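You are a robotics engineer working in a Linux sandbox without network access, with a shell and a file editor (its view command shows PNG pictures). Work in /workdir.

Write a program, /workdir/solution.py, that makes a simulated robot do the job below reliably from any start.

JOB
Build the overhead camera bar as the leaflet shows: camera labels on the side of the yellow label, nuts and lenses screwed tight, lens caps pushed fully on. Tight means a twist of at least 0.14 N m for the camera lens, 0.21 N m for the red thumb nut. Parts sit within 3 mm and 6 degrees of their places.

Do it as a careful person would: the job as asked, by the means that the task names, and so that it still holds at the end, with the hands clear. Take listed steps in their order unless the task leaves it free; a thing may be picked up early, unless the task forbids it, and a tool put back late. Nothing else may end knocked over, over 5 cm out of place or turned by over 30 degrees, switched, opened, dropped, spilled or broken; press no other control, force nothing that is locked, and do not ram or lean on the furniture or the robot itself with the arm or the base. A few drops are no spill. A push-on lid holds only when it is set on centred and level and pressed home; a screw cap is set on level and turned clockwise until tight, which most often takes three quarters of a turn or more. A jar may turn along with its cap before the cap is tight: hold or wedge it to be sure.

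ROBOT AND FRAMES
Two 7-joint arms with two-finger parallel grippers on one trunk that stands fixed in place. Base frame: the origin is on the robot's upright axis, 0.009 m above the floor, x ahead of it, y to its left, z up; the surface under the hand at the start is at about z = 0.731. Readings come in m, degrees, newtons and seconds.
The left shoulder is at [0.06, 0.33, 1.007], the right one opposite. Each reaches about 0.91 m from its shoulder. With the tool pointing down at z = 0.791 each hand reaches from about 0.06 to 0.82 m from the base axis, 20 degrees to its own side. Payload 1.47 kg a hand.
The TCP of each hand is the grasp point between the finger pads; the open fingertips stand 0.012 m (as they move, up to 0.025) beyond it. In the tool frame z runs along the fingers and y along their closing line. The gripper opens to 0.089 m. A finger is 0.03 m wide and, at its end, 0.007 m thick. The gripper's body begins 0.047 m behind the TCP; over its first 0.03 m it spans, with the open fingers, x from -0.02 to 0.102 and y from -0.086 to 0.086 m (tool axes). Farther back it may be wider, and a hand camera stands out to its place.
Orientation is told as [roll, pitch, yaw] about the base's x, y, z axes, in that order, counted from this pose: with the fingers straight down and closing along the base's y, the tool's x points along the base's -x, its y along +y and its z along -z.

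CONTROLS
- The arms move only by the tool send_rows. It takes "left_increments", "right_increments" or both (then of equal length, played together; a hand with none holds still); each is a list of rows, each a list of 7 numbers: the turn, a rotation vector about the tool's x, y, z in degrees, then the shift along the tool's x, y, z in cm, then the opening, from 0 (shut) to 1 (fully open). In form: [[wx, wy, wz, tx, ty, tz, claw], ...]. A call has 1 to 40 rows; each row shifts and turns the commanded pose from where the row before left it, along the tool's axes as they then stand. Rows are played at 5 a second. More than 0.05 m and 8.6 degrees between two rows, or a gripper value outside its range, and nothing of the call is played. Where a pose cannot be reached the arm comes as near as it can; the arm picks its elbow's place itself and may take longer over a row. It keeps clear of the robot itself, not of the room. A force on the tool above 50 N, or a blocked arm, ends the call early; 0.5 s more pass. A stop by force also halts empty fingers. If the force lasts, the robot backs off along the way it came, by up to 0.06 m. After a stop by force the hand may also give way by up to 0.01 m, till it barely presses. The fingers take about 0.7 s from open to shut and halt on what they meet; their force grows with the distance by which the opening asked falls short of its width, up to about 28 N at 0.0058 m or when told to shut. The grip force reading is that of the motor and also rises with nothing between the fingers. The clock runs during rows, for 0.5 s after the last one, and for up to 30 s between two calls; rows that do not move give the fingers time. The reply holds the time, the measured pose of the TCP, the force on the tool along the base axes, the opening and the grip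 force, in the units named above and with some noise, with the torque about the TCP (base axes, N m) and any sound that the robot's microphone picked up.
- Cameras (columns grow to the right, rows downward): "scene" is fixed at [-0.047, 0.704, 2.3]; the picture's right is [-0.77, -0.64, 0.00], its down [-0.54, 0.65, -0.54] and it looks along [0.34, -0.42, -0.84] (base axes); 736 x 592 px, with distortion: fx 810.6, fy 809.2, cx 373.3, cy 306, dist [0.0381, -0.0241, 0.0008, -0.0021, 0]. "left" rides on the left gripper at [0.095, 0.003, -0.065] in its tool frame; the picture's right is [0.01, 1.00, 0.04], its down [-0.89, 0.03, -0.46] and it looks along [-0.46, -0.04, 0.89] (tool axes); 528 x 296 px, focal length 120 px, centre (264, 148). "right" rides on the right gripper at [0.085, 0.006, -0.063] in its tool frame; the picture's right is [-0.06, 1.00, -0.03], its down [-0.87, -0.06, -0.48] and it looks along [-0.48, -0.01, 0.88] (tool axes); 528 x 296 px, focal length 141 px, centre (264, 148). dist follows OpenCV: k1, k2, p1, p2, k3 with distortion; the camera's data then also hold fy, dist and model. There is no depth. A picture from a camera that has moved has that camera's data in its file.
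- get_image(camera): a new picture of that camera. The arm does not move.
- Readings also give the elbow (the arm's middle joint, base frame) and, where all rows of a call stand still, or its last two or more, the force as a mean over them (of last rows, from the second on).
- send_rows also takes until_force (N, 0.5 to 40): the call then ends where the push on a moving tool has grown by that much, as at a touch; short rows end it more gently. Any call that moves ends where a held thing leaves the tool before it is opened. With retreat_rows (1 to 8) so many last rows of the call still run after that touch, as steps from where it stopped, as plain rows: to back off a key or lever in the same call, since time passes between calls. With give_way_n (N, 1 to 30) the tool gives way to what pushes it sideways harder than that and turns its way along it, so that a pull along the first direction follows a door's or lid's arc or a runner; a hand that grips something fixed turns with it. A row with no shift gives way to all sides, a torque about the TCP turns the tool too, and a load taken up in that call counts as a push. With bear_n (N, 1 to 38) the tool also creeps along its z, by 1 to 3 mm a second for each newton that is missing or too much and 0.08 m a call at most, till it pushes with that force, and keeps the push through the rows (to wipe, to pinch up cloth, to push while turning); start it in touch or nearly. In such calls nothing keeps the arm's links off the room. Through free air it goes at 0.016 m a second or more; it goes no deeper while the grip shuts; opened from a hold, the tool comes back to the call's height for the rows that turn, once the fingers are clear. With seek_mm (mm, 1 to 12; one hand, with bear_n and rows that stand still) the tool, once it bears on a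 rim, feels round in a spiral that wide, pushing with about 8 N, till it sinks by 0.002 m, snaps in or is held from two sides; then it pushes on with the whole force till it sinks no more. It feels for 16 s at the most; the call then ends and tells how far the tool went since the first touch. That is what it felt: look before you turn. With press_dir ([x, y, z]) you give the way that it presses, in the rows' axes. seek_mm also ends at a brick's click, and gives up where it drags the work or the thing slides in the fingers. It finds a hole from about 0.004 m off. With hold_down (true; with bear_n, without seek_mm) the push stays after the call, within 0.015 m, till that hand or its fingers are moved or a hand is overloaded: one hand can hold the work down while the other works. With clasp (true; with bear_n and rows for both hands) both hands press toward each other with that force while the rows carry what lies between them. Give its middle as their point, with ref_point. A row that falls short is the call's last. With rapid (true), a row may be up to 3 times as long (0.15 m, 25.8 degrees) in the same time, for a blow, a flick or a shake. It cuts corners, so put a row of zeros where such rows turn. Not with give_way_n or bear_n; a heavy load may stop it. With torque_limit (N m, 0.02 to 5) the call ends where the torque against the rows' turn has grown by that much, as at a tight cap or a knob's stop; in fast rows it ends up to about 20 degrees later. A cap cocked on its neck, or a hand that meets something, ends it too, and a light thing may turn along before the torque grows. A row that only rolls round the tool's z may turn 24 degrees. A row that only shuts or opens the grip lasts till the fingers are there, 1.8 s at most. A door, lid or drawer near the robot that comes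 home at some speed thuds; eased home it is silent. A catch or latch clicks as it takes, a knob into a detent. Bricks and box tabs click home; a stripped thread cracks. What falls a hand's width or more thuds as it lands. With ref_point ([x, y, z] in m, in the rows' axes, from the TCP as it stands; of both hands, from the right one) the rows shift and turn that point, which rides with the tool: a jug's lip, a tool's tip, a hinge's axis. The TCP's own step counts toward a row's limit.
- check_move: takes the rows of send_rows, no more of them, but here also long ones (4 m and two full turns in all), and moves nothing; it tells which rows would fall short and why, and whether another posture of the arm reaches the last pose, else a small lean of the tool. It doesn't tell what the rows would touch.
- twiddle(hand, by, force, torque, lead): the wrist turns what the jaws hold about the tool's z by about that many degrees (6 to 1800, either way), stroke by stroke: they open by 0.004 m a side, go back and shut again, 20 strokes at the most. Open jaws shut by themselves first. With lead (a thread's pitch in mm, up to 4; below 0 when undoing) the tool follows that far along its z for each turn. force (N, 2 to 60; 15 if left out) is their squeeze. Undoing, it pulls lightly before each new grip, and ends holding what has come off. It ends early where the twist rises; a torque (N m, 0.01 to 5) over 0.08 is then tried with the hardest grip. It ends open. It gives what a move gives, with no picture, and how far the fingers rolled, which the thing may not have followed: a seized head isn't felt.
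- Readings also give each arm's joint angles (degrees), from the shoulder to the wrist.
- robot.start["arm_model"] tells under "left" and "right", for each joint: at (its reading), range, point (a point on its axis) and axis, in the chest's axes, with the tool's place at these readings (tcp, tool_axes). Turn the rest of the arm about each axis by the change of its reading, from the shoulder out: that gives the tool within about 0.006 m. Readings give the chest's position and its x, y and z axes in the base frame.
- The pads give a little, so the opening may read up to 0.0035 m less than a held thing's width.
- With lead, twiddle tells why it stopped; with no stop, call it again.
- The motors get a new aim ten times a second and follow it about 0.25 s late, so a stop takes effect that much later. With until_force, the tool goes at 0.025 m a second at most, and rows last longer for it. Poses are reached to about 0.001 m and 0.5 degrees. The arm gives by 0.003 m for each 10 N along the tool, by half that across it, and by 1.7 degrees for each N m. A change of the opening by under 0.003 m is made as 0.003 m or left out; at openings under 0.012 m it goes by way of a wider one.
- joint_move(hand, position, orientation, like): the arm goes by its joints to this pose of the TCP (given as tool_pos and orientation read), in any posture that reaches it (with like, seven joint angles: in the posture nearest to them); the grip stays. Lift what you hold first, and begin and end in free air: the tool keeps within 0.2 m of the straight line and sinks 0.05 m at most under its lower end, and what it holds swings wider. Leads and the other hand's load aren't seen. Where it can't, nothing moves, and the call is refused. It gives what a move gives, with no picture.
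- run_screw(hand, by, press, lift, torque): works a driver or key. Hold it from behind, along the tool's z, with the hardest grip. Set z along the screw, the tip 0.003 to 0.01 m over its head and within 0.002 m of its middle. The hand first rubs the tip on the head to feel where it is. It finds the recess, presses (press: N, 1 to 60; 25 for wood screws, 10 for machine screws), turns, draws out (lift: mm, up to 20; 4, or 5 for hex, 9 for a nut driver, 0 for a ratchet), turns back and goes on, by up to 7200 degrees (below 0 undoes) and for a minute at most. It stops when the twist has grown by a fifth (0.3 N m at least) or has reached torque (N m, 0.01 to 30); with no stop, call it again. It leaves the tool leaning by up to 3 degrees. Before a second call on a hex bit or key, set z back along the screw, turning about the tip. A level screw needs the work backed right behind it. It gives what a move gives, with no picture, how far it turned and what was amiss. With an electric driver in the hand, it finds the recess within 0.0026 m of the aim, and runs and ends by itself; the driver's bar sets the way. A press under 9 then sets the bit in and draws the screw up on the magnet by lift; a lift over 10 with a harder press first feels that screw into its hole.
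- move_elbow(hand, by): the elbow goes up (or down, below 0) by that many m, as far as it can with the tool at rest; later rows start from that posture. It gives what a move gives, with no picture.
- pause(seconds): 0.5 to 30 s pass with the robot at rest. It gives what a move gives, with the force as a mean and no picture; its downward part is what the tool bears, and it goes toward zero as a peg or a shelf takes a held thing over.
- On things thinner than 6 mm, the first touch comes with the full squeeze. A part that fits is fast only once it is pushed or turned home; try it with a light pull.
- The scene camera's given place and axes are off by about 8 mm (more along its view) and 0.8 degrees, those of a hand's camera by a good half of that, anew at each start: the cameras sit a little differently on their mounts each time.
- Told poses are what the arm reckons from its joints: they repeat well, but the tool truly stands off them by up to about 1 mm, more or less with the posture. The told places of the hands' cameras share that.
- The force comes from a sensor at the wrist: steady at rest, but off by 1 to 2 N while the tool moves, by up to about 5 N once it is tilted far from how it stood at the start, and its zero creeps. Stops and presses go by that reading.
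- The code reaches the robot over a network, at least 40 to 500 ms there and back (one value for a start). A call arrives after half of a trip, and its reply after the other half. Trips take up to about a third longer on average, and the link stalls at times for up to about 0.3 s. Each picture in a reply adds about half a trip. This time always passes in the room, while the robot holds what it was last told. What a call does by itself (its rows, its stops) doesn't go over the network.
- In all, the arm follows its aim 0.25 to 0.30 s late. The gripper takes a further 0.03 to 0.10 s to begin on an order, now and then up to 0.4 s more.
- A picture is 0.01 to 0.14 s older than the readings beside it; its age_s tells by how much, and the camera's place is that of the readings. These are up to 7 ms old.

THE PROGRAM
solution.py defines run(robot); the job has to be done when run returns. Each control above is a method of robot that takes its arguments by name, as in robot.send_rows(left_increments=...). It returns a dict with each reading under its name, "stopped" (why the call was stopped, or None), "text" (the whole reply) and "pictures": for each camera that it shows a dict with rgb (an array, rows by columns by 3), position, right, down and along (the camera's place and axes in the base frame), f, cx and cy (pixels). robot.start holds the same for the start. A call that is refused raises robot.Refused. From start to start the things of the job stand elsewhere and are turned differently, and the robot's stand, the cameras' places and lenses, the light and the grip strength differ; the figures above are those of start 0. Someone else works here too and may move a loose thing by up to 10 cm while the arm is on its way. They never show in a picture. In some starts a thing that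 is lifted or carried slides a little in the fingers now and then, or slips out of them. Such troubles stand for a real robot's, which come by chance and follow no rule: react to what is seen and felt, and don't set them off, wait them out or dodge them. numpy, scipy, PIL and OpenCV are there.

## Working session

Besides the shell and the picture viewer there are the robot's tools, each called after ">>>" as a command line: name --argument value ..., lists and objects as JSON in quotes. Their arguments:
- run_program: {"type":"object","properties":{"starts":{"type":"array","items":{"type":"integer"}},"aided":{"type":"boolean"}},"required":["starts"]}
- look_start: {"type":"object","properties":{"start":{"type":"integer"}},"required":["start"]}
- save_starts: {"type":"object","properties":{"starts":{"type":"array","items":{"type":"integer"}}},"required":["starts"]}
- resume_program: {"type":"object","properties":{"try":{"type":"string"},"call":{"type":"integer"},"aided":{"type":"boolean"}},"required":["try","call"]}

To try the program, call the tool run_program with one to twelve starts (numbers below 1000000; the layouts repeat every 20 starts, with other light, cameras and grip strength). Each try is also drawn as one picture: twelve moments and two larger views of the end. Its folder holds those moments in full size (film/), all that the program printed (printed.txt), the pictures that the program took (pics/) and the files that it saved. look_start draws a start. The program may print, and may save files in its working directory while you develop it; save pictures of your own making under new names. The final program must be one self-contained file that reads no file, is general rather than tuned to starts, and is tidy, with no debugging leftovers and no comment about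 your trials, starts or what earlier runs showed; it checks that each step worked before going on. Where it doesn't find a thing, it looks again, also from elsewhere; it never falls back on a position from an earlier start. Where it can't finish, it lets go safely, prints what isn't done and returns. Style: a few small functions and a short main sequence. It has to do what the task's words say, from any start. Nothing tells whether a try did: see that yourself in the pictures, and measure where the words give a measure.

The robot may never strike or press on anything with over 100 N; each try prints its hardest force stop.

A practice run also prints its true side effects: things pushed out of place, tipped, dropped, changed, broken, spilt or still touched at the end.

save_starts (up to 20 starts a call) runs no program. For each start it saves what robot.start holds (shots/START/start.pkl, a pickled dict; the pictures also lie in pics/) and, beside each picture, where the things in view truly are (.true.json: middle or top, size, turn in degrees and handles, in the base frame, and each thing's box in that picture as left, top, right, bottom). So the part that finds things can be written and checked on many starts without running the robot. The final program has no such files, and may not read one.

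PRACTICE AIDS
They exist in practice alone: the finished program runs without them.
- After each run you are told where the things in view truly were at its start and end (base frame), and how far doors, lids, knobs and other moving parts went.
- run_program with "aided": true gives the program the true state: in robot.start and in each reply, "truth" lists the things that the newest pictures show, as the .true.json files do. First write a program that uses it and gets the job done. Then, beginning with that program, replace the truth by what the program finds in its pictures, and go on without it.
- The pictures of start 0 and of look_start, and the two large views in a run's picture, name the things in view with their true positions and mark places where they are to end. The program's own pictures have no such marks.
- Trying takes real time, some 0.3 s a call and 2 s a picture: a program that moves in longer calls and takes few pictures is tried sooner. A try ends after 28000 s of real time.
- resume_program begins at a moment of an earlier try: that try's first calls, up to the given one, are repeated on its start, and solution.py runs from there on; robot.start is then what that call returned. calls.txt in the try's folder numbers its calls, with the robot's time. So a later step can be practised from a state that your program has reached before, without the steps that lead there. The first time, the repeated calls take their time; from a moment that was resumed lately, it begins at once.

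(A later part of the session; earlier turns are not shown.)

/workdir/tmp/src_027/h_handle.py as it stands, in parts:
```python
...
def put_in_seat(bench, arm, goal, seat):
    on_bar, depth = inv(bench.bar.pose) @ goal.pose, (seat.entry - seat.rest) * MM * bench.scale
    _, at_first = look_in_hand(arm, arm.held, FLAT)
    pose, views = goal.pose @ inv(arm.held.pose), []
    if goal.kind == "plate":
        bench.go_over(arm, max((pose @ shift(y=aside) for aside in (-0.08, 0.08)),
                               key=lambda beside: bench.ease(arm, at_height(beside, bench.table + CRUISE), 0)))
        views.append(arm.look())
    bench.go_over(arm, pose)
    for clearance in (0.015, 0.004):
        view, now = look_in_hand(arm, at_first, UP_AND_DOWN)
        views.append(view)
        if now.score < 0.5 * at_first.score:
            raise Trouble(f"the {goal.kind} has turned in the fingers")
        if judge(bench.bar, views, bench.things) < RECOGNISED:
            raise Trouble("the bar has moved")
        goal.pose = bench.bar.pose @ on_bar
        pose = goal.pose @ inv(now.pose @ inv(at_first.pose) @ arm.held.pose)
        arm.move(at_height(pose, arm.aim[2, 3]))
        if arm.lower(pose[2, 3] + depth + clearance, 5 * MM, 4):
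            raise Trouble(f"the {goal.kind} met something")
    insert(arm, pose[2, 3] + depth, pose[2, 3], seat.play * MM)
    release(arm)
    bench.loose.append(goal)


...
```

```bash
cd /workdir && grep -v "^      " runs/028_start147/log.txt | awk '/left the tool/{f=1} f' | cut -c1-200 | head -22;  grep -v "^      " runs/028_start168/log.txt | grep -n -B12 "DONE plate" | cut -c1-160
```

```text
 217.3 c114 p51   ! send_rows stopped in row 9 (right hand): the held thing left the tool; the commanded pose is now the measured one   [742.8 -30.9 894.4] [-0.2, 0.0, 0.2] 0.0
 217.3 c114 p51 TROUBLE in move stopped in row 9 (right hand): the held thing left the tool; the commanded pose is now the measured one
 247.2 c127 p57 inspect camera [ 831.  -150.2  752.5] up0 h-13 sc0.46 err [ 0.   0.8 -0.5] yaw -180 tilt 90
 265.7 c133 p60 inspect bar [ 623.6 -287.1  767.2] up1 h-102 sc0.40 err [-0.4  0.9 -0.7] yaw 0 tilt 0
 280.9 c139 p63 inspect camera [ 830.9 -150.2  752.5] up0 h-13 sc0.46 err [-0.1  0.8 -0.5] yaw 180 tilt 90
 396.2 c224 p103 survey table 733.8 scale 0.9333 17 
 396.2 c224 p103 TROUBLE in place no camera can be brought to its place
 444.8 c233 p106 inspect bar [ 623.5 -287.1  767.2] up1 h-102 sc0.41 err [-0.5  0.9 -0.7] yaw 0 tilt 0
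 461.7 c240 p109 inspect camera [ 831.2 -150.3  752.5] up0 h-13 sc0.45 err [ 0.2  0.7 -0.5] yaw -180 tilt 90
 471.9 c244 p110  approach [-0.3 -0.1 -0.1] sc0.27
 476.6 c246 p110  picked right lean 25 0 w 37.6/37.9 [ 0.2 -0.4  0.4] J [ 15.1  67.8   0.7  52.4 -19.4  38.8  40.8]
 505.6 c259 p113 inspect camera [399.2   8.8 752.5] up0 h127 sc0.46 err [-0.8  0.8 -0.5] yaw -180 tilt 90
 512.5 c262 p114  approach [-1.1  0.1  0.6] sc0.51
 517.0 c264 p114  picked right lean -30 90 w 37.6/37.9 [0.  0.  0.2] J [ 44.5  29.1  13.2 115.3 -43.   56.1 -39.7]
 546.0 c277 p117 inspect camera [450.9   9.1 754.4] up1 h-12 sc0.32 err [-0.1  1.1 -0.6] yaw 1 tilt 0
 552.6 c280 p118  approach [-1.5 -0.  -0. ] sc0.42
 557.1 c282 p118  picked right lean 0 0 w 37.6/37.3 [-0.1 -0.3  0.5] J [ 27.   26.5  14.4 117.2 -10.5  37.5 -29.6]
 557.1 c283 p119   hold [-2.5 -1.1 19.5] sc0.43 err [-1.3 -0.6 -0.5] yaw -2 tilt 0
 563.3 c286 p120   hold [-2.5 -1.1 19.6] sc0.39 err [-1.4  2.  -0.7] yaw -3 tilt 0
 569.0 c289 p121   hold [-2.5 -1.1 19.7] sc0.36 err [-1.7  1.4 -0.8] yaw -2 tilt 0
 571.9 c291 p121   bar bar [ 623.2 -287.4  767.2] up1 h-102 sc0.45 err [-0.8  0.6 -0.7] yaw 0 tilt 0 lag [-0.3  0.5 -0.6] [-0.2 -0.3 -0.3]
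 576.9 c293 p121   in -0.4 [0.3 0.  0.5]
68- 662.4 c342 p110   in -0.3 [-0.5 -0.8  0.9]
69- 674.9 c350 p113 inspect spacer [ 560.2 -230.9  783.5] up1 h-35 sc0.56 err [ 1.2  0.1 -0.5] yaw 0 tilt 0
70- 674.9 c350 p113 DONE spacer 62.5
71- 683.4 c356 p116 inspect plate [ 684.  -232.2  759.9] up1 h77 sc0.66 err [ 1.  -0.2 -1.1] yaw 180 tilt 0
72- 698.3 c359 p117  approach [-0.6 -0.4 -0. ] sc0.54
73- 702.9 c361 p117  picked right lean 0 0 w 49.3/48.9 [-0.1 -1.1  0.5] J [  6.2  44.3   3.4  85.   -3.   50.8 -66.2]
74- 702.9 c362 p118   hold [-3.9  0.2 16.1] sc0.30 err [-0.6 -3.6 -1.6] yaw 180 tilt 0
75- 709.7 c366 p119   ! send_rows stopped in row 5 (right hand): the held thing left the tool; the commanded pose is now the measured one   [ 585.7 -170.1  906.
76- 709.7 c366 p119 TROUBLE in move stopped in row 5 (right hand): the held thing left the tool; the commanded pose is now the measured one
77- 739.8 c379 p125 inspect plate [ 585.5 -169.1  802.7] up1 h67 sc0.49 err [ 0.5 -0.1 -0.3] yaw -180 tilt 0
78- 761.2 c385 p128 inspect bar [ 585.9 -169.3  784.3] up1 h-113 sc0.27 err [ 0.9 -0.3  0.2] yaw 0 tilt 0
79- 777.0 c391 p131 inspect plate [ 585.3 -169.   802.7] up1 h67 sc0.50 err [ 0.3 -0.  -0.3] yaw -180 tilt 0
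80: 777.0 c391 p131 DONE plate 0
```

```bash
cd /workdir && for d in runs/025_* runs/027_* runs/028_*; do grep -v "^      " $d/log.txt | awk -v r=${d: -3} '/inspect/{if(w){sub(/err.*/,""); $1=$2=$3=$4=""; print r, last, "dt", dt, at, "->", $0; w=0} else {last=$0; sub(/.*inspect/,"",last); sub(/ h-?[0-9].*/,"",last)}} /picked/{t=$1; last=last" lean"$7} /! send_rows.*left the tool/{w=1; dt=$1-t; at=$0; sub(/.*one  /,"",at); sub(/\].*/,"]",at)}'; done
```

```text
101  spacer [653.4 295.9 758.3] up1 lean0 dt 5  [466.5 128.8 905.4] ->     in inspect the spacer was not where it should be
107  ring light [ 479.6 -694.8  740.8] up1 lean0 dt 2.5  [ 479.3 -694.3  893.7] ->     ring light [ 478.3 -693.5 740.8] up-1 h-160 sc0.38
130  camera [457.9 312.1 770.4] up1 lean0 dt 4.9  [553.3 173.8 908.2] ->     camera [519.8 213.1 770.4] up1 h-12 sc0.45
130  spacer [396.7   6.4 763.3] up1 lean0 dt 2  [396.3   6.8 864.1] ->     spacer [396.2 5.7 763.3] up1 h48 sc0.53
130  ring light [ 707.6 -186.6  755.3] up1 lean0 dt 6.5  [397.    7.1 908.8] ->     ring light [396.4 20.2 755.3] up1 h47 sc0.71
141  lens [ 546.8 -143.4  763.3] up1 lean0 dt 2.3  [ 546.7 -143.2  885.3] ->     lens [ 576.4 -114.7 759.7] up0 h43 sc0.61
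141  ring light [774.1 131.9 750.9] up1 lean15 dt 5.1  [591.3  78.4 904.4] ->     ring light [585.7 81.7 750.9] up-1 h-93 sc0.75
143  lens [377.5 331.7 750.3] up0 lean-35 dt 1.9  [372.2 342.  867.7] ->     lens [388.9 258.2 750.3] up0 h-90 sc0.52
147  camera [744.6 -31.  754.4] up1 lean15 dt 2.7  [742.8 -30.9 894.4] ->     camera [ 831. -150.2 752.5] up0 h-13 sc0.46
147  spacer [399.7   7.7 747.8] up1 lean0 dt 5.4  [ 571.7 -276.8  894.5] ->     spacer [ 544.7 -228. 747.8] up1 h51 sc0.40
149  camera [607.6 160.7 764.5] up1 lean0 dt 1.6  [607.3 160.2 848.3] ->     camera [606.2 161.8 764.5] up1 h-39 sc0.45
149  camera [398.8   6.4 764.5] up1 lean0 dt 2.3  [398.7   5.9 853.6] ->     camera [399.8 7.2 764.5] up1 h-47 sc0.45
149  spacer [398.7   6.9 757.9] up1 lean0 dt 5.7  [557.9 -41.5 904. ] ->     spacer [509.7 -28.4 757.9] up1 h63 sc0.60
160  camera [632.6 176.9 752.3] up1 lean0 dt 3.3  [633.  177.1 890.6] ->     camera [636.8 156.8 752.3] up-1 h-27 sc0.53
160  lens [595.3 256.5 746.6] up0 lean-30 dt 1.9  [601.9 249.7 829.2] ->     lens [587.3 255.3 746.6] up0 h-48 sc0.59
168  plate [ 684.  -232.2  759.9] up1 lean0 dt 6.8  [ 585.7 -170.1  906.8] ->     plate [ 585.5 -169.1 802.7] up1 h67 sc0.49
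168  lens [393.4   7.  767.5] up1 lean0 dt 1.7  [393.7   6.2 873.9] ->     lens [357.2 14.5 763.5] up0 h167 sc0.61
```

```bash
cd /workdir && sed -i 's/for aside in (-0.08, 0.08))/for aside in (-0.12, 0.12))/' src/h_handle.py && ./build.sh src/z_main.py dev/log.py dev/drops.py
```

```text
1555 solution.py
```

>>> run_program --starts '[170,171,172,173,174,175,176,177,178,179,182,185]' --aided true

```text
start 170: the program crashed; ended at 131 s after 91 calls; force stops 0; side effects: none; picture: runs/029_start170/film.png
truly, at the start (base frame, m): camera bar middle [0.661, 0.129, 0.784], turned -86.0 degrees; clamp plate middle [0.759, 0.14, 0.764], turned 103.0 degrees; blue camera middle [0.499, 0.153, 0.771], turned -176.0 degrees; ring light middle [0.79, -0.079, 0.755], turned -20.0 degrees; orange lens cap middle [0.595, -0.032, 0.754], turned -170.0 degrees; blue camera middle [0.458, 0.312, 0.771], turned 23.0 degrees; ring light middle [0.708, -0.187, 0.755], turned 87.0 degrees; orange lens cap middle [0.599, -0.388, 0.754], turned -143.0 degrees; blue camera middle [0.578, 0.238, 0.771], turned -79.0 degrees; ring light middle [0.599, -0.207, 0.755], turned -137.0 degrees; orange lens cap middle [0.726, -0.258, 0.754], turned -60.0 degrees; bar spacer middle [0.543, 0.042, 0.764], turned -67.0 degrees; bar spacer middle [0.76, 0.32, 0.764], turned 88.0 degrees; camera lens middle [0.692, 0.591, 0.764], turned -56.0 degrees; camera lens middle [0.66, 0.351, 0.764], turned -126.0 degrees; camera lens middle [0.646, 0.439, 0.764], turned -173.0 degrees
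truly, at the end (base frame, m): camera bar middle [0.661, 0.129, 0.784], turned -86.0 degrees; clamp plate middle [0.759, 0.14, 0.764], turned 103.0 degrees; blue camera middle [0.499, 0.153, 0.771], turned -176.0 degrees; ring light middle [0.79, -0.079, 0.755], turned -20.0 degrees; orange lens cap middle [0.595, -0.032, 0.754], turned -170.0 degrees; blue camera middle [0.458, 0.312, 0.771], turned 23.0 degrees; ring light middle [0.708, -0.187, 0.755], turned 87.0 degrees; orange lens cap middle [0.599, -0.388, 0.754], turned -143.0 degrees; blue camera middle [0.578, 0.238, 0.771], turned -79.0 degrees; ring light middle [0.599, -0.207, 0.755], turned -137.0 degrees; orange lens cap middle [0.726, -0.258, 0.754], turned -60.0 degrees; bar spacer middle [0.543, 0.042, 0.764], turned -67.0 degrees; bar spacer middle [0.76, 0.32, 0.764], turned 88.0 degrees; camera lens middle [0.692, 0.591, 0.764], turned -56.0 degrees; camera lens middle [0.66, 0.351, 0.764], turned -126.0 degrees; camera lens middle [0.646, 0.439, 0.764], turned -173.0 degrees
Traceback (most recent call last):
  File "solution.py", line 1518, in run
    try: _run(Spy(robot))
         ~~~~^^^^^^^^^^^^
  File "solution.py", line 1548, in _run
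    insist(bench, Bench.survey); insist(bench, Bench.inspect, bench.bar)
    ~~~~~~^^^^^^^^^^^^^^^^^^^^^
  File "solution.py", line 1429, in insist
    return step(bench, *arguments)
  File "solution.py", line 1494, in f
    try: r = inner(*a, **k)
             ~~~~~^^^^^^^^^
  File "solution.py", line 1000, in survey
    self.calibrate(views)
    ~~~~~~~~~~~~~~^^^^^^^
  File "solution.py", line 1013, in calibrate
    self.touch_table()
    ~~~~~~~~~~~~~~~~^^
  File "solution.py", line 1493, in f
    if before: before(*a, **k)
               ~~~~~~^^^^^^^^^
  File "solution.py", line 1504, in <lambda>
    hook(Bench, 'touch_table', lambda r, b: log('touched %.1f' % (b.table * 1000)), lambda b: log('seen %.1f' % (b.table * 1000)))
                                                                                              ~~~^^^^^^^^^^^^^^^^^^^^^^^^^^^^^^^^
  File "solution.py", line 1461, in log
    with open('log.txt', 'a') as f: print('%6.1f c%d p%d' % (_S['clock'], _S['calls'], _S['n']), *a, file=f)
                                    ~~~~~^^^^^^^^^^^^^^^^^^^^^^^^^^^^^^^^^^^^^^^^^^^^^^^^^^^^^^^^^^^^^^^^^^^
TypeError: <lambda>() got an unexpected keyword argument 'file'

During handling of the above exception, another exception occurred:

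Traceback (most recent call last):
  File "solution.py", line 1519, in run
    except Exception: log(traceback.format_exc()); print(traceback.format_exc()[-600:])
                      ~~~^^^^^^^^^^^^^^^^^^^^^^^^
  File "solution.py", line 1461, in log
    with open('log.txt', 'a') as f: print('%6.1f c%d p%d' % (_S['clock'], _S['calls'], _S['n']), *a, file=f)
                                    ~~~~~^^^^^^^^^^^^^^^^^^^^^^^^^^^^^^^^^^^^^^^^^^^^^^^^^^^^^^^^^^^^^^^^^^^
TypeError: <lambda>() got an unexpected keyword argument 'file'

start 171: the program crashed; ended at 132 s after 90 calls; force stops 0; side effects: none; picture: runs/029_start171/film.png
truly, at the start (base frame, m): camera bar middle [0.652, 0.121, 0.773], turned -92.0 degrees; clamp plate middle [0.742, 0.128, 0.75], turned 91.0 degrees; blue camera middle [0.759, 0.478, 0.758], turned 158.0 degrees; ring light middle [0.668, -0.268, 0.742], turned -143.0 degrees; orange lens cap middle [0.375, -0.142, 0.741], turned -126.0 degrees; blue camera middle [0.826, 0.314, 0.758], turned -40.0 degrees; ring light middle [0.594, -0.158, 0.742], turned -158.0 degrees; orange lens cap middle [0.86, -0.219, 0.741], turned -162.0 degrees; blue camera middle [0.689, 0.388, 0.758], turned 164.0 degrees; ring light middle [0.542, 0.096, 0.742], turned -109.0 degrees; orange lens cap middle [0.752, -0.079, 0.741], turned -3.0 degrees; bar spacer middle [0.683, 0.492, 0.751], turned 133.0 degrees; bar spacer middle [0.742, 0.327, 0.751], turned 84.0 degrees; camera lens middle [0.813, 0.108, 0.752], turned 22.0 degrees; camera lens middle [0.579, 0.297, 0.752], turned 163.0 degrees; camera lens middle [0.521, 0.193, 0.752], turned 77.0 degrees
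truly, at the end (base frame, m): camera bar middle [0.652, 0.121, 0.773], turned -92.0 degrees; clamp plate middle [0.742, 0.128, 0.75], turned 91.0 degrees; blue camera middle [0.759, 0.478, 0.758], turned 158.0 degrees; blue camera middle [0.826, 0.314, 0.758], turned -40.0 degrees; blue camera middle [0.689, 0.388, 0.758], turned 164.0 degrees; bar spacer middle [0.683, 0.492, 0.751], turned 133.0 degrees; bar spacer middle [0.742, 0.327, 0.751], turned 84.0 degrees; camera lens middle [0.813, 0.108, 0.752], turned 22.0 degrees
Traceback (most recent call last):
  File "solution.py", line 1518, in run
    try: _run(Spy(robot))
         ~~~~^^^^^^^^^^^^
  File "solution.py", line 1548, in _run
    insist(bench, Bench.survey); insist(bench, Bench.inspect, bench.bar)
    ~~~~~~^^^^^^^^^^^^^^^^^^^^^
  File "solution.py", line 1429, in insist
    return step(bench, *arguments)
  File "solution.py", line 1494, in f
    try: r = inner(*a, **k)
             ~~~~~^^^^^^^^^
  File "solution.py", line 1000, in survey
    self.calibrate(views)
    ~~~~~~~~~~~~~~^^^^^^^
  File "solution.py", line 1013, in calibrate
    self.touch_table()
    ~~~~~~~~~~~~~~~~^^
  File "solution.py", line 1493, in f
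    if before: before(*a, **k)
               ~~~~~~^^^^^^^^^
  File "solution.py", line 1504, in <lambda>
    hook(Bench, 'touch_table', lambda r, b: log('touched %.1f' % (b.table * 1000)), lambda b: log('seen %.1f' % (b.table * 1000)))
                                                                                              ~~~^^^^^^^^^^^^^^^^^^^^^^^^^^^^^^^^
  File "solution.py", line 1461, in log
    with open('log.txt', 'a') as f: print('%6.1f c%d p%d' % (_S['clock'], _S['calls'], _S['n']), *a, file=f)
                                    ~~~~~^^^^^^^^^^^^^^^^^^^^^^^^^^^^^^^^^^^^^^^^^^^^^^^^^^^^^^^^^^^^^^^^^^^
TypeError: <lambda>() got an unexpected keyword argument 'file'

During handling of the above exception, another exception occurred:

Traceback (most recent call last):
  File "solution.py", line 1519, in run
    except Exception: log(traceback.format_exc()); print(traceback.format_exc()[-600:])
                      ~~~^^^^^^^^^^^^^^^^^^^^^^^^
  File "solution.py", line 1461, in log
    with open('log.txt', 'a') as f: print('%6.1f c%d p%d' % (_S['clock'], _S['calls'], _S['n']), *a, file=f)
                                    ~~~~~^^^^^^^^^^^^^^^^^^^^^^^^^^^^^^^^^^^^^^^^^^^^^^^^^^^^^^^^^^^^^^^^^^^
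TypeError: <lambda>() got an unexpected keyword argument 'file'

start 172: the program crashed; ended at 118 s after 90 calls; force stops 0; side effects: none; picture: runs/029_start172/film.png
truly, at the start (base frame, m): camera bar middle [0.545, 0.105, 0.766], turned 83.0 degrees; clamp plate middle [0.642, 0.138, 0.746], turned 83.0 degrees; blue camera middle [0.769, 0.425, 0.753], turned 59.0 degrees; ring light middle [0.72, -0.183, 0.738], turned 108.0 degrees; orange lens cap middle [0.648, -0.245, 0.738], turned -175.0 degrees; blue camera middle [0.403, 0.093, 0.753], turned -148.0 degrees; ring light middle [0.491, -0.136, 0.738], turned -41.0 degrees; orange lens cap middle [0.672, -0.113, 0.738], turned -17.0 degrees; blue camera middle [0.484, 0.434, 0.753], turned 73.0 degrees; ring light middle [0.568, -0.434, 0.738], turned -1.0 degrees; orange lens cap middle [0.41, -0.362, 0.738], turned -164.0 degrees; bar spacer middle [0.727, 0.04, 0.746], turned 107.0 degrees; bar spacer middle [0.726, 0.108, 0.746], turned 78.0 degrees; camera lens middle [0.456, 0.057, 0.747], turned 76.0 degrees; camera lens middle [0.664, 0.37, 0.747], turned 79.0 degrees; camera lens middle [0.567, 0.34, 0.747], turned -12.0 degrees
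truly, at the end (base frame, m): camera bar middle [0.545, 0.105, 0.766], turned 83.0 degrees; clamp plate middle [0.642, 0.138, 0.746], turned 83.0 degrees; blue camera middle [0.769, 0.425, 0.753], turned 59.0 degrees; ring light middle [0.72, -0.183, 0.738], turned 108.0 degrees; orange lens cap middle [0.648, -0.245, 0.738], turned -175.0 degrees; blue camera middle [0.484, 0.434, 0.753], turned 73.0 degrees; ring light middle [0.568, -0.434, 0.738], turned -1.0 degrees; orange lens cap middle [0.41, -0.362, 0.738], turned -164.0 degrees; bar spacer middle [0.726, 0.108, 0.746], turned 78.0 degrees; camera lens middle [0.664, 0.37, 0.747], turned 79.0 degrees; camera lens middle [0.567, 0.34, 0.747], turned -12.0 degrees
Traceback (most recent call last):
  File "solution.py", line 1518, in run
    try: _run(Spy(robot))
         ~~~~^^^^^^^^^^^^
  File "solution.py", line 1548, in _run
    insist(bench, Bench.survey); insist(bench, Bench.inspect, bench.bar)
    ~~~~~~^^^^^^^^^^^^^^^^^^^^^
  File "solution.py", line 1429, in insist
    return step(bench, *arguments)
  File "solution.py", line 1494, in f
    try: r = inner(*a, **k)
             ~~~~~^^^^^^^^^
  File "solution.py", line 1000, in survey
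    self.calibrate(views)
    ~~~~~~~~~~~~~~^^^^^^^
  File "solution.py", line 1013, in calibrate
    self.touch_table()
    ~~~~~~~~~~~~~~~~^^
  File "solution.py", line 1493, in f
    if before: before(*a, **k)
               ~~~~~~^^^^^^^^^
  File "solution.py", line 1504, in <lambda>
    hook(Bench, 'touch_table', lambda r, b: log('touched %.1f' % (b.table * 1000)), lambda b: log('seen %.1f' % (b.table * 1000)))
                                                                                              ~~~^^^^^^^^^^^^^^^^^^^^^^^^^^^^^^^^
  File "solution.py", line 1461, in log
    with open('log.txt', 'a') as f: print('%6.1f c%d p%d' % (_S['clock'], _S['calls'], _S['n']), *a, file=f)
                                    ~~~~~^^^^^^^^^^^^^^^^^^^^^^^^^^^^^^^^^^^^^^^^^^^^^^^^^^^^^^^^^^^^^^^^^^^
TypeError: <lambda>() got an unexpected keyword argument 'file'

During handling of the above exception, another exception occurred:

Traceback (most recent call last):
  File "solution.py", line 1519, in run
    except Exception: log(traceback.format_exc()); print(traceback.format_exc()[-600:])
                      ~~~^^^^^^^^^^^^^^^^^^^^^^^^
  File "solution.py", line 1461, in log
    with open('log.txt', 'a') as f: print('%6.1f c%d p%d' % (_S['clock'], _S['calls'], _S['n']), *a, file=f)
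                                    ~~~~~^^^^^^^^^^^^^^^^^^^^^^^^^^^^^^^^^^^^^^^^^^^^^^^^^^^^^^^^^^^^^^^^^^^
TypeError: <lambda>() got an unexpected keyword argument 'file'

start 173: the program crashed; ended at 121 s after 91 calls; force stops 0; side effects: none; picture: runs/029_start173/film.png
truly, at the start (base frame, m): camera bar middle [0.612, -0.053, 0.782], turned -101.0 degrees; clamp plate middle [0.742, -0.001, 0.76], turned 91.0 degrees; blue camera middle [0.553, 0.269, 0.768], turned -146.0 degrees; ring light middle [0.5, -0.132, 0.753], turned -44.0 degrees; orange lens cap middle [0.578, -0.34, 0.752], turned -15.0 degrees; blue camera middle [0.4, 0.103, 0.768], turned 39.0 degrees; ring light middle [0.896, -0.33, 0.753], turned 162.0 degrees; orange lens cap middle [0.383, -0.29, 0.752], turned -63.0 degrees; blue camera middle [0.527, 0.194, 0.768], turned 102.0 degrees; ring light middle [0.73, -0.365, 0.753], turned -47.0 degrees; orange lens cap middle [0.512, -0.223, 0.752], turned 167.0 degrees; bar spacer middle [0.687, -0.053, 0.761], turned 51.0 degrees; bar spacer middle [0.815, 0.076, 0.761], turned -17.0 degrees; camera lens middle [0.436, -0.054, 0.762], turned -131.0 degrees; camera lens middle [0.528, -0.016, 0.762], turned -63.0 degrees; camera lens middle [0.52, 0.126, 0.762], turned 157.0 degrees
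truly, at the end (base frame, m): camera bar middle [0.612, -0.053, 0.782], turned -101.0 degrees; clamp plate middle [0.742, -0.001, 0.76], turned 91.0 degrees; blue camera middle [0.553, 0.269, 0.768], turned -146.0 degrees; ring light middle [0.5, -0.132, 0.753], turned -44.0 degrees; orange lens cap middle [0.578, -0.34, 0.752], turned -15.0 degrees; blue camera middle [0.4, 0.103, 0.768], turned 39.0 degrees; ring light middle [0.896, -0.33, 0.753], turned 162.0 degrees; orange lens cap middle [0.383, -0.29, 0.752], turned -63.0 degrees; blue camera middle [0.527, 0.194, 0.768], turned 102.0 degrees; ring light middle [0.73, -0.365, 0.753], turned -47.0 degrees; orange lens cap middle [0.512, -0.223, 0.752], turned 167.0 degrees; bar spacer middle [0.687, -0.053, 0.761], turned 51.0 degrees; bar spacer middle [0.815, 0.076, 0.761], turned -17.0 degrees; camera lens middle [0.436, -0.054, 0.762], turned -131.0 degrees; camera lens middle [0.528, -0.016, 0.762], turned -63.0 degrees; camera lens middle [0.52, 0.126, 0.762], turned 157.0 degrees
Traceback (most recent call last):
  File "solution.py", line 1518, in run
    try: _run(Spy(robot))
         ~~~~^^^^^^^^^^^^
  File "solution.py", line 1548, in _run
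    insist(bench, Bench.survey); insist(bench, Bench.inspect, bench.bar)
    ~~~~~~^^^^^^^^^^^^^^^^^^^^^
  File "solution.py", line 1429, in insist
    return step(bench, *arguments)
  File "solution.py", line 1494, in f
    try: r = inner(*a, **k)
             ~~~~~^^^^^^^^^
  File "solution.py", line 1000, in survey
    self.calibrate(views)
    ~~~~~~~~~~~~~~^^^^^^^
  File "solution.py", line 1013, in calibrate
    self.touch_table()
    ~~~~~~~~~~~~~~~~^^
  File "solution.py", line 1493, in f
    if before: before(*a, **k)
               ~~~~~~^^^^^^^^^
  File "solution.py", line 1504, in <lambda>
    hook(Bench, 'touch_table', lambda r, b: log('touched %.1f' % (b.table * 1000)), lambda b: log('seen %.1f' % (b.table * 1000)))
                                                                                              ~~~^^^^^^^^^^^^^^^^^^^^^^^^^^^^^^^^
  File "solution.py", line 1461, in log
    with open('log.txt', 'a') as f: print('%6.1f c%d p%d' % (_S['clock'], _S['calls'], _S['n']), *a, file=f)
                                    ~~~~~^^^^^^^^^^^^^^^^^^^^^^^^^^^^^^^^^^^^^^^^^^^^^^^^^^^^^^^^^^^^^^^^^^^
TypeError: <lambda>() got an unexpected keyword argument 'file'

During handling of the above exception, another exception occurred:

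Traceback (most recent call last):
  File "solution.py", line 1519, in run
    except Exception: log(traceback.format_exc()); print(traceback.format_exc()[-600:])
                      ~~~^^^^^^^^^^^^^^^^^^^^^^^^
  File "solution.py", line 1461, in log
    with open('log.txt', 'a') as f: print('%6.1f c%d p%d' % (_S['clock'], _S['calls'], _S['n']), *a, file=f)
                                    ~~~~~^^^^^^^^^^^^^^^^^^^^^^^^^^^^^^^^^^^^^^^^^^^^^^^^^^^^^^^^^^^^^^^^^^^
TypeError: <lambda>() got an unexpected keyword argument 'file'

start 174: the program crashed; ended at 114 s after 89 calls; force stops 0; side effects: none; picture: runs/029_start174/film.png
truly, at the start (base frame, m): camera bar middle [0.524, -0.114, 0.775], turned -118.0 degrees; clamp plate middle [0.684, -0.079, 0.755], turned 66.0 degrees; blue camera middle [0.536, 0.121, 0.762], turned -173.0 degrees; ring light middle [0.752, -0.216, 0.747], turned -178.0 degrees; orange lens cap middle [0.619, -0.31, 0.746], turned 51.0 degrees; blue camera middle [0.641, 0.331, 0.762], turned 132.0 degrees; ring light middle [0.385, -0.481, 0.747], turned 130.0 degrees; orange lens cap middle [0.528, -0.511, 0.746], turned -83.0 degrees; blue camera middle [0.485, 0.183, 0.762], turned -103.0 degrees; ring light middle [0.745, -0.448, 0.747], turned -121.0 degrees; orange lens cap middle [0.765, -0.141, 0.746], turned 69.0 degrees; bar spacer middle [0.521, 0.402, 0.755], turned 178.0 degrees; bar spacer middle [0.667, 0.172, 0.755], turned 71.0 degrees; camera lens middle [0.79, 0.078, 0.756], turned -15.0 degrees; camera lens middle [0.486, 0.259, 0.756], turned -118.0 degrees; camera lens middle [0.787, -0.021, 0.756], turned 75.0 degrees
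truly, at the end (base frame, m): camera bar middle [0.524, -0.114, 0.775], turned -118.0 degrees; clamp plate middle [0.684, -0.079, 0.755], turned 66.0 degrees; blue camera middle [0.536, 0.121, 0.762], turned -173.0 degrees; ring light middle [0.752, -0.216, 0.747], turned -178.0 degrees; orange lens cap middle [0.619, -0.31, 0.746], turned 51.0 degrees; blue camera middle [0.641, 0.331, 0.762], turned 132.0 degrees; ring light middle [0.385, -0.481, 0.747], turned 130.0 degrees; orange lens cap middle [0.528, -0.511, 0.746], turned -83.0 degrees; blue camera middle [0.485, 0.183, 0.762], turned -103.0 degrees; ring light middle [0.745, -0.448, 0.747], turned -121.0 degrees; orange lens cap middle [0.765, -0.141, 0.746], turned 69.0 degrees; bar spacer middle [0.521, 0.402, 0.755], turned 178.0 degrees; bar spacer middle [0.667, 0.172, 0.755], turned 71.0 degrees; camera lens middle [0.79, 0.078, 0.756], turned -15.0 degrees; camera lens middle [0.486, 0.259, 0.756], turned -118.0 degrees; camera lens middle [0.787, -0.021, 0.756], turned 75.0 degrees
Traceback (most recent call last):
  File "solution.py", line 1518, in run
    try: _run(Spy(robot))
         ~~~~^^^^^^^^^^^^
  File "solution.py", line 1548, in _run
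    insist(bench, Bench.survey); insist(bench, Bench.inspect, bench.bar)
    ~~~~~~^^^^^^^^^^^^^^^^^^^^^
  File "solution.py", line 1429, in insist
    return step(bench, *arguments)
  File "solution.py", line 1494, in f
    try: r = inner(*a, **k)
             ~~~~~^^^^^^^^^
  File "solution.py", line 1000, in survey
    self.calibrate(views)
    ~~~~~~~~~~~~~~^^^^^^^
  File "solution.py", line 1013, in calibrate
    self.touch_table()
    ~~~~~~~~~~~~~~~~^^
  File "solution.py", line 1493, in f
    if before: before(*a, **k)
               ~~~~~~^^^^^^^^^
  File "solution.py", line 1504, in <lambda>
    hook(Bench, 'touch_table', lambda r, b: log('touched %.1f' % (b.table * 1000)), lambda b: log('seen %.1f' % (b.table * 1000)))
                                                                                              ~~~^^^^^^^^^^^^^^^^^^^^^^^^^^^^^^^^
  File "solution.py", line 1461, in log
    with open('log.txt', 'a') as f: print('%6.1f c%d p%d' % (_S['clock'], _S['calls'], _S['n']), *a, file=f)
                                    ~~~~~^^^^^^^^^^^^^^^^^^^^^^^^^^^^^^^^^^^^^^^^^^^^^^^^^^^^^^^^^^^^^^^^^^^
TypeError: <lambda>() got an unexpected keyword argument 'file'

During handling of the above exception, another exception occurred:

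Traceback (most recent call last):
  File "solution.py", line 1519, in run
    except Exception: log(traceback.format_exc()); print(traceback.format_exc()[-600:])
                      ~~~^^^^^^^^^^^^^^^^^^^^^^^^
  File "solution.py", line 1461, in log
    with open('log.txt', 'a') as f: print('%6.1f c%d p%d' % (_S['clock'], _S['calls'], _S['n']), *a, file=f)
                                    ~~~~~^^^^^^^^^^^^^^^^^^^^^^^^^^^^^^^^^^^^^^^^^^^^^^^^^^^^^^^^^^^^^^^^^^^
TypeError: <lambda>() got an unexpected keyword argument 'file'

start 175: the program crashed; ended at 166 s after 90 calls; force stops 0; side effects: none; picture: runs/029_start175/film.png
truly, at the start (base frame, m): camera bar middle [0.564, -0.018, 0.772], turned -97.0 degrees; clamp plate middle [0.701, -0.048, 0.751], turned 83.0 degrees; blue camera middle [0.385, 0.259, 0.758], turned 111.0 degrees; ring light middle [0.742, -0.502, 0.743], turned -90.0 degrees; orange lens cap middle [0.501, 0.003, 0.742], turned 141.0 degrees; blue camera middle [0.717, 0.262, 0.758], turned -19.0 degrees; ring light middle [0.425, -0.273, 0.743], turned 179.0 degrees; orange lens cap middle [0.629, -0.086, 0.742], turned -51.0 degrees; blue camera middle [0.784, 0.22, 0.758], turned 138.0 degrees; ring light middle [0.625, -0.265, 0.743], turned -121.0 degrees; orange lens cap middle [0.688, -0.267, 0.742], turned 137.0 degrees; bar spacer middle [0.636, 0.08, 0.751], turned 96.0 degrees; bar spacer middle [0.523, 0.437, 0.751], turned -1.0 degrees; camera lens middle [0.754, 0.444, 0.752], turned 87.0 degrees; camera lens middle [0.59, 0.271, 0.752], turned -138.0 degrees; camera lens middle [0.609, 0.344, 0.752], turned 108.0 degrees
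truly, at the end (base frame, m): camera bar middle [0.564, -0.018, 0.772], turned -97.0 degrees; clamp plate middle [0.701, -0.048, 0.751], turned 83.0 degrees; blue camera middle [0.385, 0.259, 0.758], turned 111.0 degrees; ring light middle [0.742, -0.502, 0.743], turned -90.0 degrees; orange lens cap middle [0.501, 0.003, 0.742], turned 141.0 degrees; blue camera middle [0.717, 0.262, 0.758], turned -19.0 degrees; ring light middle [0.425, -0.273, 0.743], turned 179.0 degrees; orange lens cap middle [0.629, -0.086, 0.742], turned -51.0 degrees; blue camera middle [0.784, 0.22, 0.758], turned 138.0 degrees; ring light middle [0.625, -0.265, 0.743], turned -121.0 degrees; orange lens cap middle [0.688, -0.267, 0.742], turned 137.0 degrees; bar spacer middle [0.636, 0.08, 0.751], turned 96.0 degrees; bar spacer middle [0.523, 0.437, 0.751], turned -1.0 degrees; camera lens middle [0.754, 0.444, 0.752], turned 87.0 degrees; camera lens middle [0.59, 0.271, 0.752], turned -138.0 degrees; camera lens middle [0.609, 0.344, 0.752], turned 108.0 degrees
Traceback (most recent call last):
  File "solution.py", line 1518, in run
    try: _run(Spy(robot))
         ~~~~^^^^^^^^^^^^
  File "solution.py", line 1548, in _run
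    insist(bench, Bench.survey); insist(bench, Bench.inspect, bench.bar)
    ~~~~~~^^^^^^^^^^^^^^^^^^^^^
  File "solution.py", line 1429, in insist
    return step(bench, *arguments)
  File "solution.py", line 1494, in f
    try: r = inner(*a, **k)
             ~~~~~^^^^^^^^^
  File "solution.py", line 1000, in survey
    self.calibrate(views)
    ~~~~~~~~~~~~~~^^^^^^^
  File "solution.py", line 1013, in calibrate
    self.touch_table()
    ~~~~~~~~~~~~~~~~^^
  File "solution.py", line 1493, in f
    if before: before(*a, **k)
               ~~~~~~^^^^^^^^^
  File "solution.py", line 1504, in <lambda>
    hook(Bench, 'touch_table', lambda r, b: log('touched %.1f' % (b.table * 1000)), lambda b: log('seen %.1f' % (b.table * 1000)))
                                                                                              ~~~^^^^^^^^^^^^^^^^^^^^^^^^^^^^^^^^
  File "solution.py", line 1461, in log
    with open('log.txt', 'a') as f: print('%6.1f c%d p%d' % (_S['clock'], _S['calls'], _S['n']), *a, file=f)
                                    ~~~~~^^^^^^^^^^^^^^^^^^^^^^^^^^^^^^^^^^^^^^^^^^^^^^^^^^^^^^^^^^^^^^^^^^^
TypeError: <lambda>() got an unexpected keyword argument 'file'

During handling of the above exception, another exception occurred:

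Traceback (most recent call last):
  File "solution.py", line 1519, in run
    except Exception: log(traceback.format_exc()); print(traceback.format_exc()[-600:])
                      ~~~^^^^^^^^^^^^^^^^^^^^^^^^
  File "solution.py", line 1461, in log
    with open('log.txt', 'a') as f: print('%6.1f c%d p%d' % (_S['clock'], _S['calls'], _S['n']), *a, file=f)
                                    ~~~~~^^^^^^^^^^^^^^^^^^^^^^^^^^^^^^^^^^^^^^^^^^^^^^^^^^^^^^^^^^^^^^^^^^^
TypeError: <lambda>() got an unexpected keyword argument 'file'

start 176: the program crashed; ended at 135 s after 90 calls; force stops 0; side effects: none; picture: runs/029_start176/film.png
truly, at the start (base frame, m): camera bar middle [0.602, 0.002, 0.771], turned -104.0 degrees; clamp plate middle [0.693, -0.035, 0.752], turned -91.0 degrees; blue camera middle [0.76, 0.021, 0.758], turned -7.0 degrees; ring light middle [0.57, -0.287, 0.744], turned -26.0 degrees; orange lens cap middle [0.573, -0.373, 0.743], turned -59.0 degrees; blue camera middle [0.413, 0.178, 0.758], turned -170.0 degrees; ring light middle [0.495, -0.041, 0.744], turned 136.0 degrees; orange lens cap middle [0.72, -0.465, 0.743], turned -96.0 degrees; blue camera middle [0.575, 0.254, 0.758], turned -106.0 degrees; ring light middle [0.45, -0.268, 0.744], turned 36.0 degrees; orange lens cap middle [0.748, -0.411, 0.743], turned 3.0 degrees; bar spacer middle [0.486, 0.031, 0.751], turned 89.0 degrees; bar spacer middle [0.515, 0.384, 0.751], turned -150.0 degrees; camera lens middle [0.857, 0.287, 0.752], turned 177.0 degrees; camera lens middle [0.743, 0.203, 0.752], turned 127.0 degrees; camera lens middle [0.699, 0.29, 0.752], turned 160.0 degrees
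truly, at the end (base frame, m): camera bar middle [0.602, 0.002, 0.771], turned -104.0 degrees; clamp plate middle [0.693, -0.035, 0.752], turned -91.0 degrees; blue camera middle [0.76, 0.021, 0.758], turned -7.0 degrees; blue camera middle [0.413, 0.178, 0.758], turned -170.0 degrees; ring light middle [0.495, -0.041, 0.744], turned 136.0 degrees; blue camera middle [0.575, 0.254, 0.758], turned -106.0 degrees; bar spacer middle [0.486, 0.031, 0.751], turned 89.0 degrees; bar spacer middle [0.515, 0.384, 0.751], turned -150.0 degrees; camera lens middle [0.857, 0.287, 0.752], turned 177.0 degrees; camera lens middle [0.743, 0.203, 0.752], turned 127.0 degrees; camera lens middle [0.699, 0.29, 0.752], turned 160.0 degrees
Traceback (most recent call last):
  File "solution.py", line 1518, in run
    try: _run(Spy(robot))
         ~~~~^^^^^^^^^^^^
  File "solution.py", line 1548, in _run
    insist(bench, Bench.survey); insist(bench, Bench.inspect, bench.bar)
    ~~~~~~^^^^^^^^^^^^^^^^^^^^^
  File "solution.py", line 1429, in insist
    return step(bench, *arguments)
  File "solution.py", line 1494, in f
    try: r = inner(*a, **k)
             ~~~~~^^^^^^^^^
  File "solution.py", line 1000, in survey
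    self.calibrate(views)
    ~~~~~~~~~~~~~~^^^^^^^
  File "solution.py", line 1013, in calibrate
    self.touch_table()
    ~~~~~~~~~~~~~~~~^^
  File "solution.py", line 1493, in f
    if before: before(*a, **k)
               ~~~~~~^^^^^^^^^
  File "solution.py", line 1504, in <lambda>
    hook(Bench, 'touch_table', lambda r, b: log('touched %.1f' % (b.table * 1000)), lambda b: log('seen %.1f' % (b.table * 1000)))
                                                                                              ~~~^^^^^^^^^^^^^^^^^^^^^^^^^^^^^^^^
  File "solution.py", line 1461, in log
    with open('log.txt', 'a') as f: print('%6.1f c%d p%d' % (_S['clock'], _S['calls'], _S['n']), *a, file=f)
                                    ~~~~~^^^^^^^^^^^^^^^^^^^^^^^^^^^^^^^^^^^^^^^^^^^^^^^^^^^^^^^^^^^^^^^^^^^
TypeError: <lambda>() got an unexpected keyword argument 'file'

During handling of the above exception, another exception occurred:

Traceback (most recent call last):
  File "solution.py", line 1519, in run
    except Exception: log(traceback.format_exc()); print(traceback.format_exc()[-600:])
                      ~~~^^^^^^^^^^^^^^^^^^^^^^^^
  File "solution.py", line 1461, in log
    with open('log.txt', 'a') as f: print('%6.1f c%d p%d' % (_S['clock'], _S['calls'], _S['n']), *a, file=f)
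                                    ~~~~~^^^^^^^^^^^^^^^^^^^^^^^^^^^^^^^^^^^^^^^^^^^^^^^^^^^^^^^^^^^^^^^^^^^
TypeError: <lambda>() got an unexpected keyword argument 'file'

start 177: the program crashed; ended at 121 s after 90 calls; force stops 0; side effects: none; picture: runs/029_start177/film.png
truly, at the start (base frame, m): camera bar middle [0.456, 0.131, 0.783], turned 136.0 degrees; clamp plate middle [0.669, -0.016, 0.76], turned 98.0 degrees; blue camera middle [0.442, 0.336, 0.769], turned 172.0 degrees; ring light middle [0.623, -0.342, 0.753], turned -72.0 degrees; orange lens cap middle [0.413, -0.071, 0.752], turned 174.0 degrees; blue camera middle [0.758, -0.005, 0.769], turned 68.0 degrees; ring light middle [0.704, -0.344, 0.753], turned 107.0 degrees; orange lens cap middle [0.491, -0.391, 0.752], turned -156.0 degrees; blue camera middle [0.568, 0.364, 0.769], turned -101.0 degrees; ring light middle [0.577, -0.173, 0.753], turned 23.0 degrees; orange lens cap middle [0.515, -0.105, 0.752], turned 1.0 degrees; bar spacer middle [0.54, 0.446, 0.762], turned -153.0 degrees; bar spacer middle [0.742, 0.246, 0.762], turned -114.0 degrees; camera lens middle [0.839, 0.244, 0.763], turned -151.0 degrees; camera lens middle [0.738, 0.167, 0.763], turned -32.0 degrees; camera lens middle [0.667, 0.194, 0.763], turned 112.0 degrees
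truly, at the end (base frame, m): clamp plate middle [0.669, -0.016, 0.76], turned 98.0 degrees; ring light middle [0.623, -0.342, 0.753], turned -72.0 degrees; orange lens cap middle [0.413, -0.071, 0.752], turned 174.0 degrees; ring light middle [0.704, -0.344, 0.753], turned 107.0 degrees; orange lens cap middle [0.491, -0.391, 0.752], turned -156.0 degrees; ring light middle [0.577, -0.173, 0.753], turned 23.0 degrees; orange lens cap middle [0.515, -0.105, 0.752], turned 1.0 degrees; red thumb nut middle [0.42, -0.122, 0.755], turned -39.0 degrees
Traceback (most recent call last):
  File "solution.py", line 1518, in run
    try: _run(Spy(robot))
         ~~~~^^^^^^^^^^^^
  File "solution.py", line 1548, in _run
    insist(bench, Bench.survey); insist(bench, Bench.inspect, bench.bar)
    ~~~~~~^^^^^^^^^^^^^^^^^^^^^
  File "solution.py", line 1429, in insist
    return step(bench, *arguments)
  File "solution.py", line 1494, in f
    try: r = inner(*a, **k)
             ~~~~~^^^^^^^^^
  File "solution.py", line 1000, in survey
    self.calibrate(views)
    ~~~~~~~~~~~~~~^^^^^^^
  File "solution.py", line 1013, in calibrate
    self.touch_table()
    ~~~~~~~~~~~~~~~~^^
  File "solution.py", line 1493, in f
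    if before: before(*a, **k)
               ~~~~~~^^^^^^^^^
  File "solution.py", line 1504, in <lambda>
    hook(Bench, 'touch_table', lambda r, b: log('touched %.1f' % (b.table * 1000)), lambda b: log('seen %.1f' % (b.table * 1000)))
                                                                                              ~~~^^^^^^^^^^^^^^^^^^^^^^^^^^^^^^^^
  File "solution.py", line 1461, in log
    with open('log.txt', 'a') as f: print('%6.1f c%d p%d' % (_S['clock'], _S['calls'], _S['n']), *a, file=f)
                                    ~~~~~^^^^^^^^^^^^^^^^^^^^^^^^^^^^^^^^^^^^^^^^^^^^^^^^^^^^^^^^^^^^^^^^^^^
TypeError: <lambda>() got an unexpected keyword argument 'file'

During handling of the above exception, another exception occurred:

Traceback (most recent call last):
  File "solution.py", line 1519, in run
    except Exception: log(traceback.format_exc()); print(traceback.format_exc()[-600:])
                      ~~~^^^^^^^^^^^^^^^^^^^^^^^^
  File "solution.py", line 1461, in log
    with open('log.txt', 'a') as f: print('%6.1f c%d p%d' % (_S['clock'], _S['calls'], _S['n']), *a, file=f)
                                    ~~~~~^^^^^^^^^^^^^^^^^^^^^^^^^^^^^^^^^^^^^^^^^^^^^^^^^^^^^^^^^^^^^^^^^^^
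TypeError: <lambda>() got an unexpected keyword argument 'file'

start 178: the program crashed; ended at 154 s after 90 calls; force stops 0; side effects: none; picture: runs/029_start178/film.png
truly, at the start (base frame, m): camera bar middle [0.484, -0.017, 0.779], turned -146.0 degrees; clamp plate middle [0.692, -0.091, 0.756], turned 81.0 degrees; blue camera middle [0.8, 0.224, 0.764], turned 110.0 degrees; ring light middle [0.693, -0.46, 0.748], turned -33.0 degrees; orange lens cap middle [0.585, -0.296, 0.747], turned -130.0 degrees; blue camera middle [0.596, 0.228, 0.764], turned 119.0 degrees; ring light middle [0.82, -0.472, 0.748], turned -50.0 degrees; orange lens cap middle [0.614, -0.177, 0.747], turned -85.0 degrees; blue camera middle [0.707, 0.116, 0.764], turned 1.0 degrees; ring light middle [0.484, -0.413, 0.748], turned -121.0 degrees; orange lens cap middle [0.459, -0.525, 0.747], turned 111.0 degrees; bar spacer middle [0.474, -0.15, 0.757], turned -168.0 degrees; bar spacer middle [0.666, 0.26, 0.757], turned 4.0 degrees; camera lens middle [0.445, 0.181, 0.758], turned 27.0 degrees; camera lens middle [0.783, -0.013, 0.758], turned -174.0 degrees; camera lens middle [0.454, 0.103, 0.758], turned 115.0 degrees
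truly, at the end (base frame, m): camera bar middle [0.484, -0.017, 0.779], turned -146.0 degrees; clamp plate middle [0.692, -0.091, 0.756], turned 81.0 degrees; blue camera middle [0.8, 0.224, 0.764], turned 110.0 degrees; ring light middle [0.693, -0.46, 0.748], turned -33.0 degrees; blue camera middle [0.596, 0.228, 0.764], turned 119.0 degrees; ring light middle [0.82, -0.472, 0.748], turned -50.0 degrees; orange lens cap middle [0.614, -0.177, 0.747], turned -85.0 degrees; blue camera middle [0.707, 0.116, 0.764], turned 1.0 degrees; ring light middle [0.484, -0.413, 0.748], turned -121.0 degrees; orange lens cap middle [0.459, -0.525, 0.747], turned 111.0 degrees; bar spacer middle [0.666, 0.26, 0.757], turned 4.0 degrees; camera lens middle [0.445, 0.181, 0.758], turned 27.0 degrees; camera lens middle [0.783, -0.013, 0.758], turned -174.0 degrees; camera lens middle [0.454, 0.103, 0.758], turned 115.0 degrees; red thumb nut middle [0.762, -0.163, 0.75], turned 50.0 degrees; small parts block middle [0.562, 0.816, 0.75], turned -89.0 degrees
Traceback (most recent call last):
  File "solution.py", line 1518, in run
    try: _run(Spy(robot))
         ~~~~^^^^^^^^^^^^
  File "solution.py", line 1548, in _run
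    insist(bench, Bench.survey); insist(bench, Bench.inspect, bench.bar)
    ~~~~~~^^^^^^^^^^^^^^^^^^^^^
  File "solution.py", line 1429, in insist
    return step(bench, *arguments)
  File "solution.py", line 1494, in f
    try: r = inner(*a, **k)
             ~~~~~^^^^^^^^^
  File "solution.py", line 1000, in survey
    self.calibrate(views)
    ~~~~~~~~~~~~~~^^^^^^^
  File "solution.py", line 1013, in calibrate
    self.touch_table()
    ~~~~~~~~~~~~~~~~^^
  File "solution.py", line 1493, in f
    if before: before(*a, **k)
               ~~~~~~^^^^^^^^^
  File "solution.py", line 1504, in <lambda>
    hook(Bench, 'touch_table', lambda r, b: log('touched %.1f' % (b.table * 1000)), lambda b: log('seen %.1f' % (b.table * 1000)))
                                                                                              ~~~^^^^^^^^^^^^^^^^^^^^^^^^^^^^^^^^
  File "solution.py", line 1461, in log
    with open('log.txt', 'a') as f: print('%6.1f c%d p%d' % (_S['clock'], _S['calls'], _S['n']), *a, file=f)
                                    ~~~~~^^^^^^^^^^^^^^^^^^^^^^^^^^^^^^^^^^^^^^^^^^^^^^^^^^^^^^^^^^^^^^^^^^^
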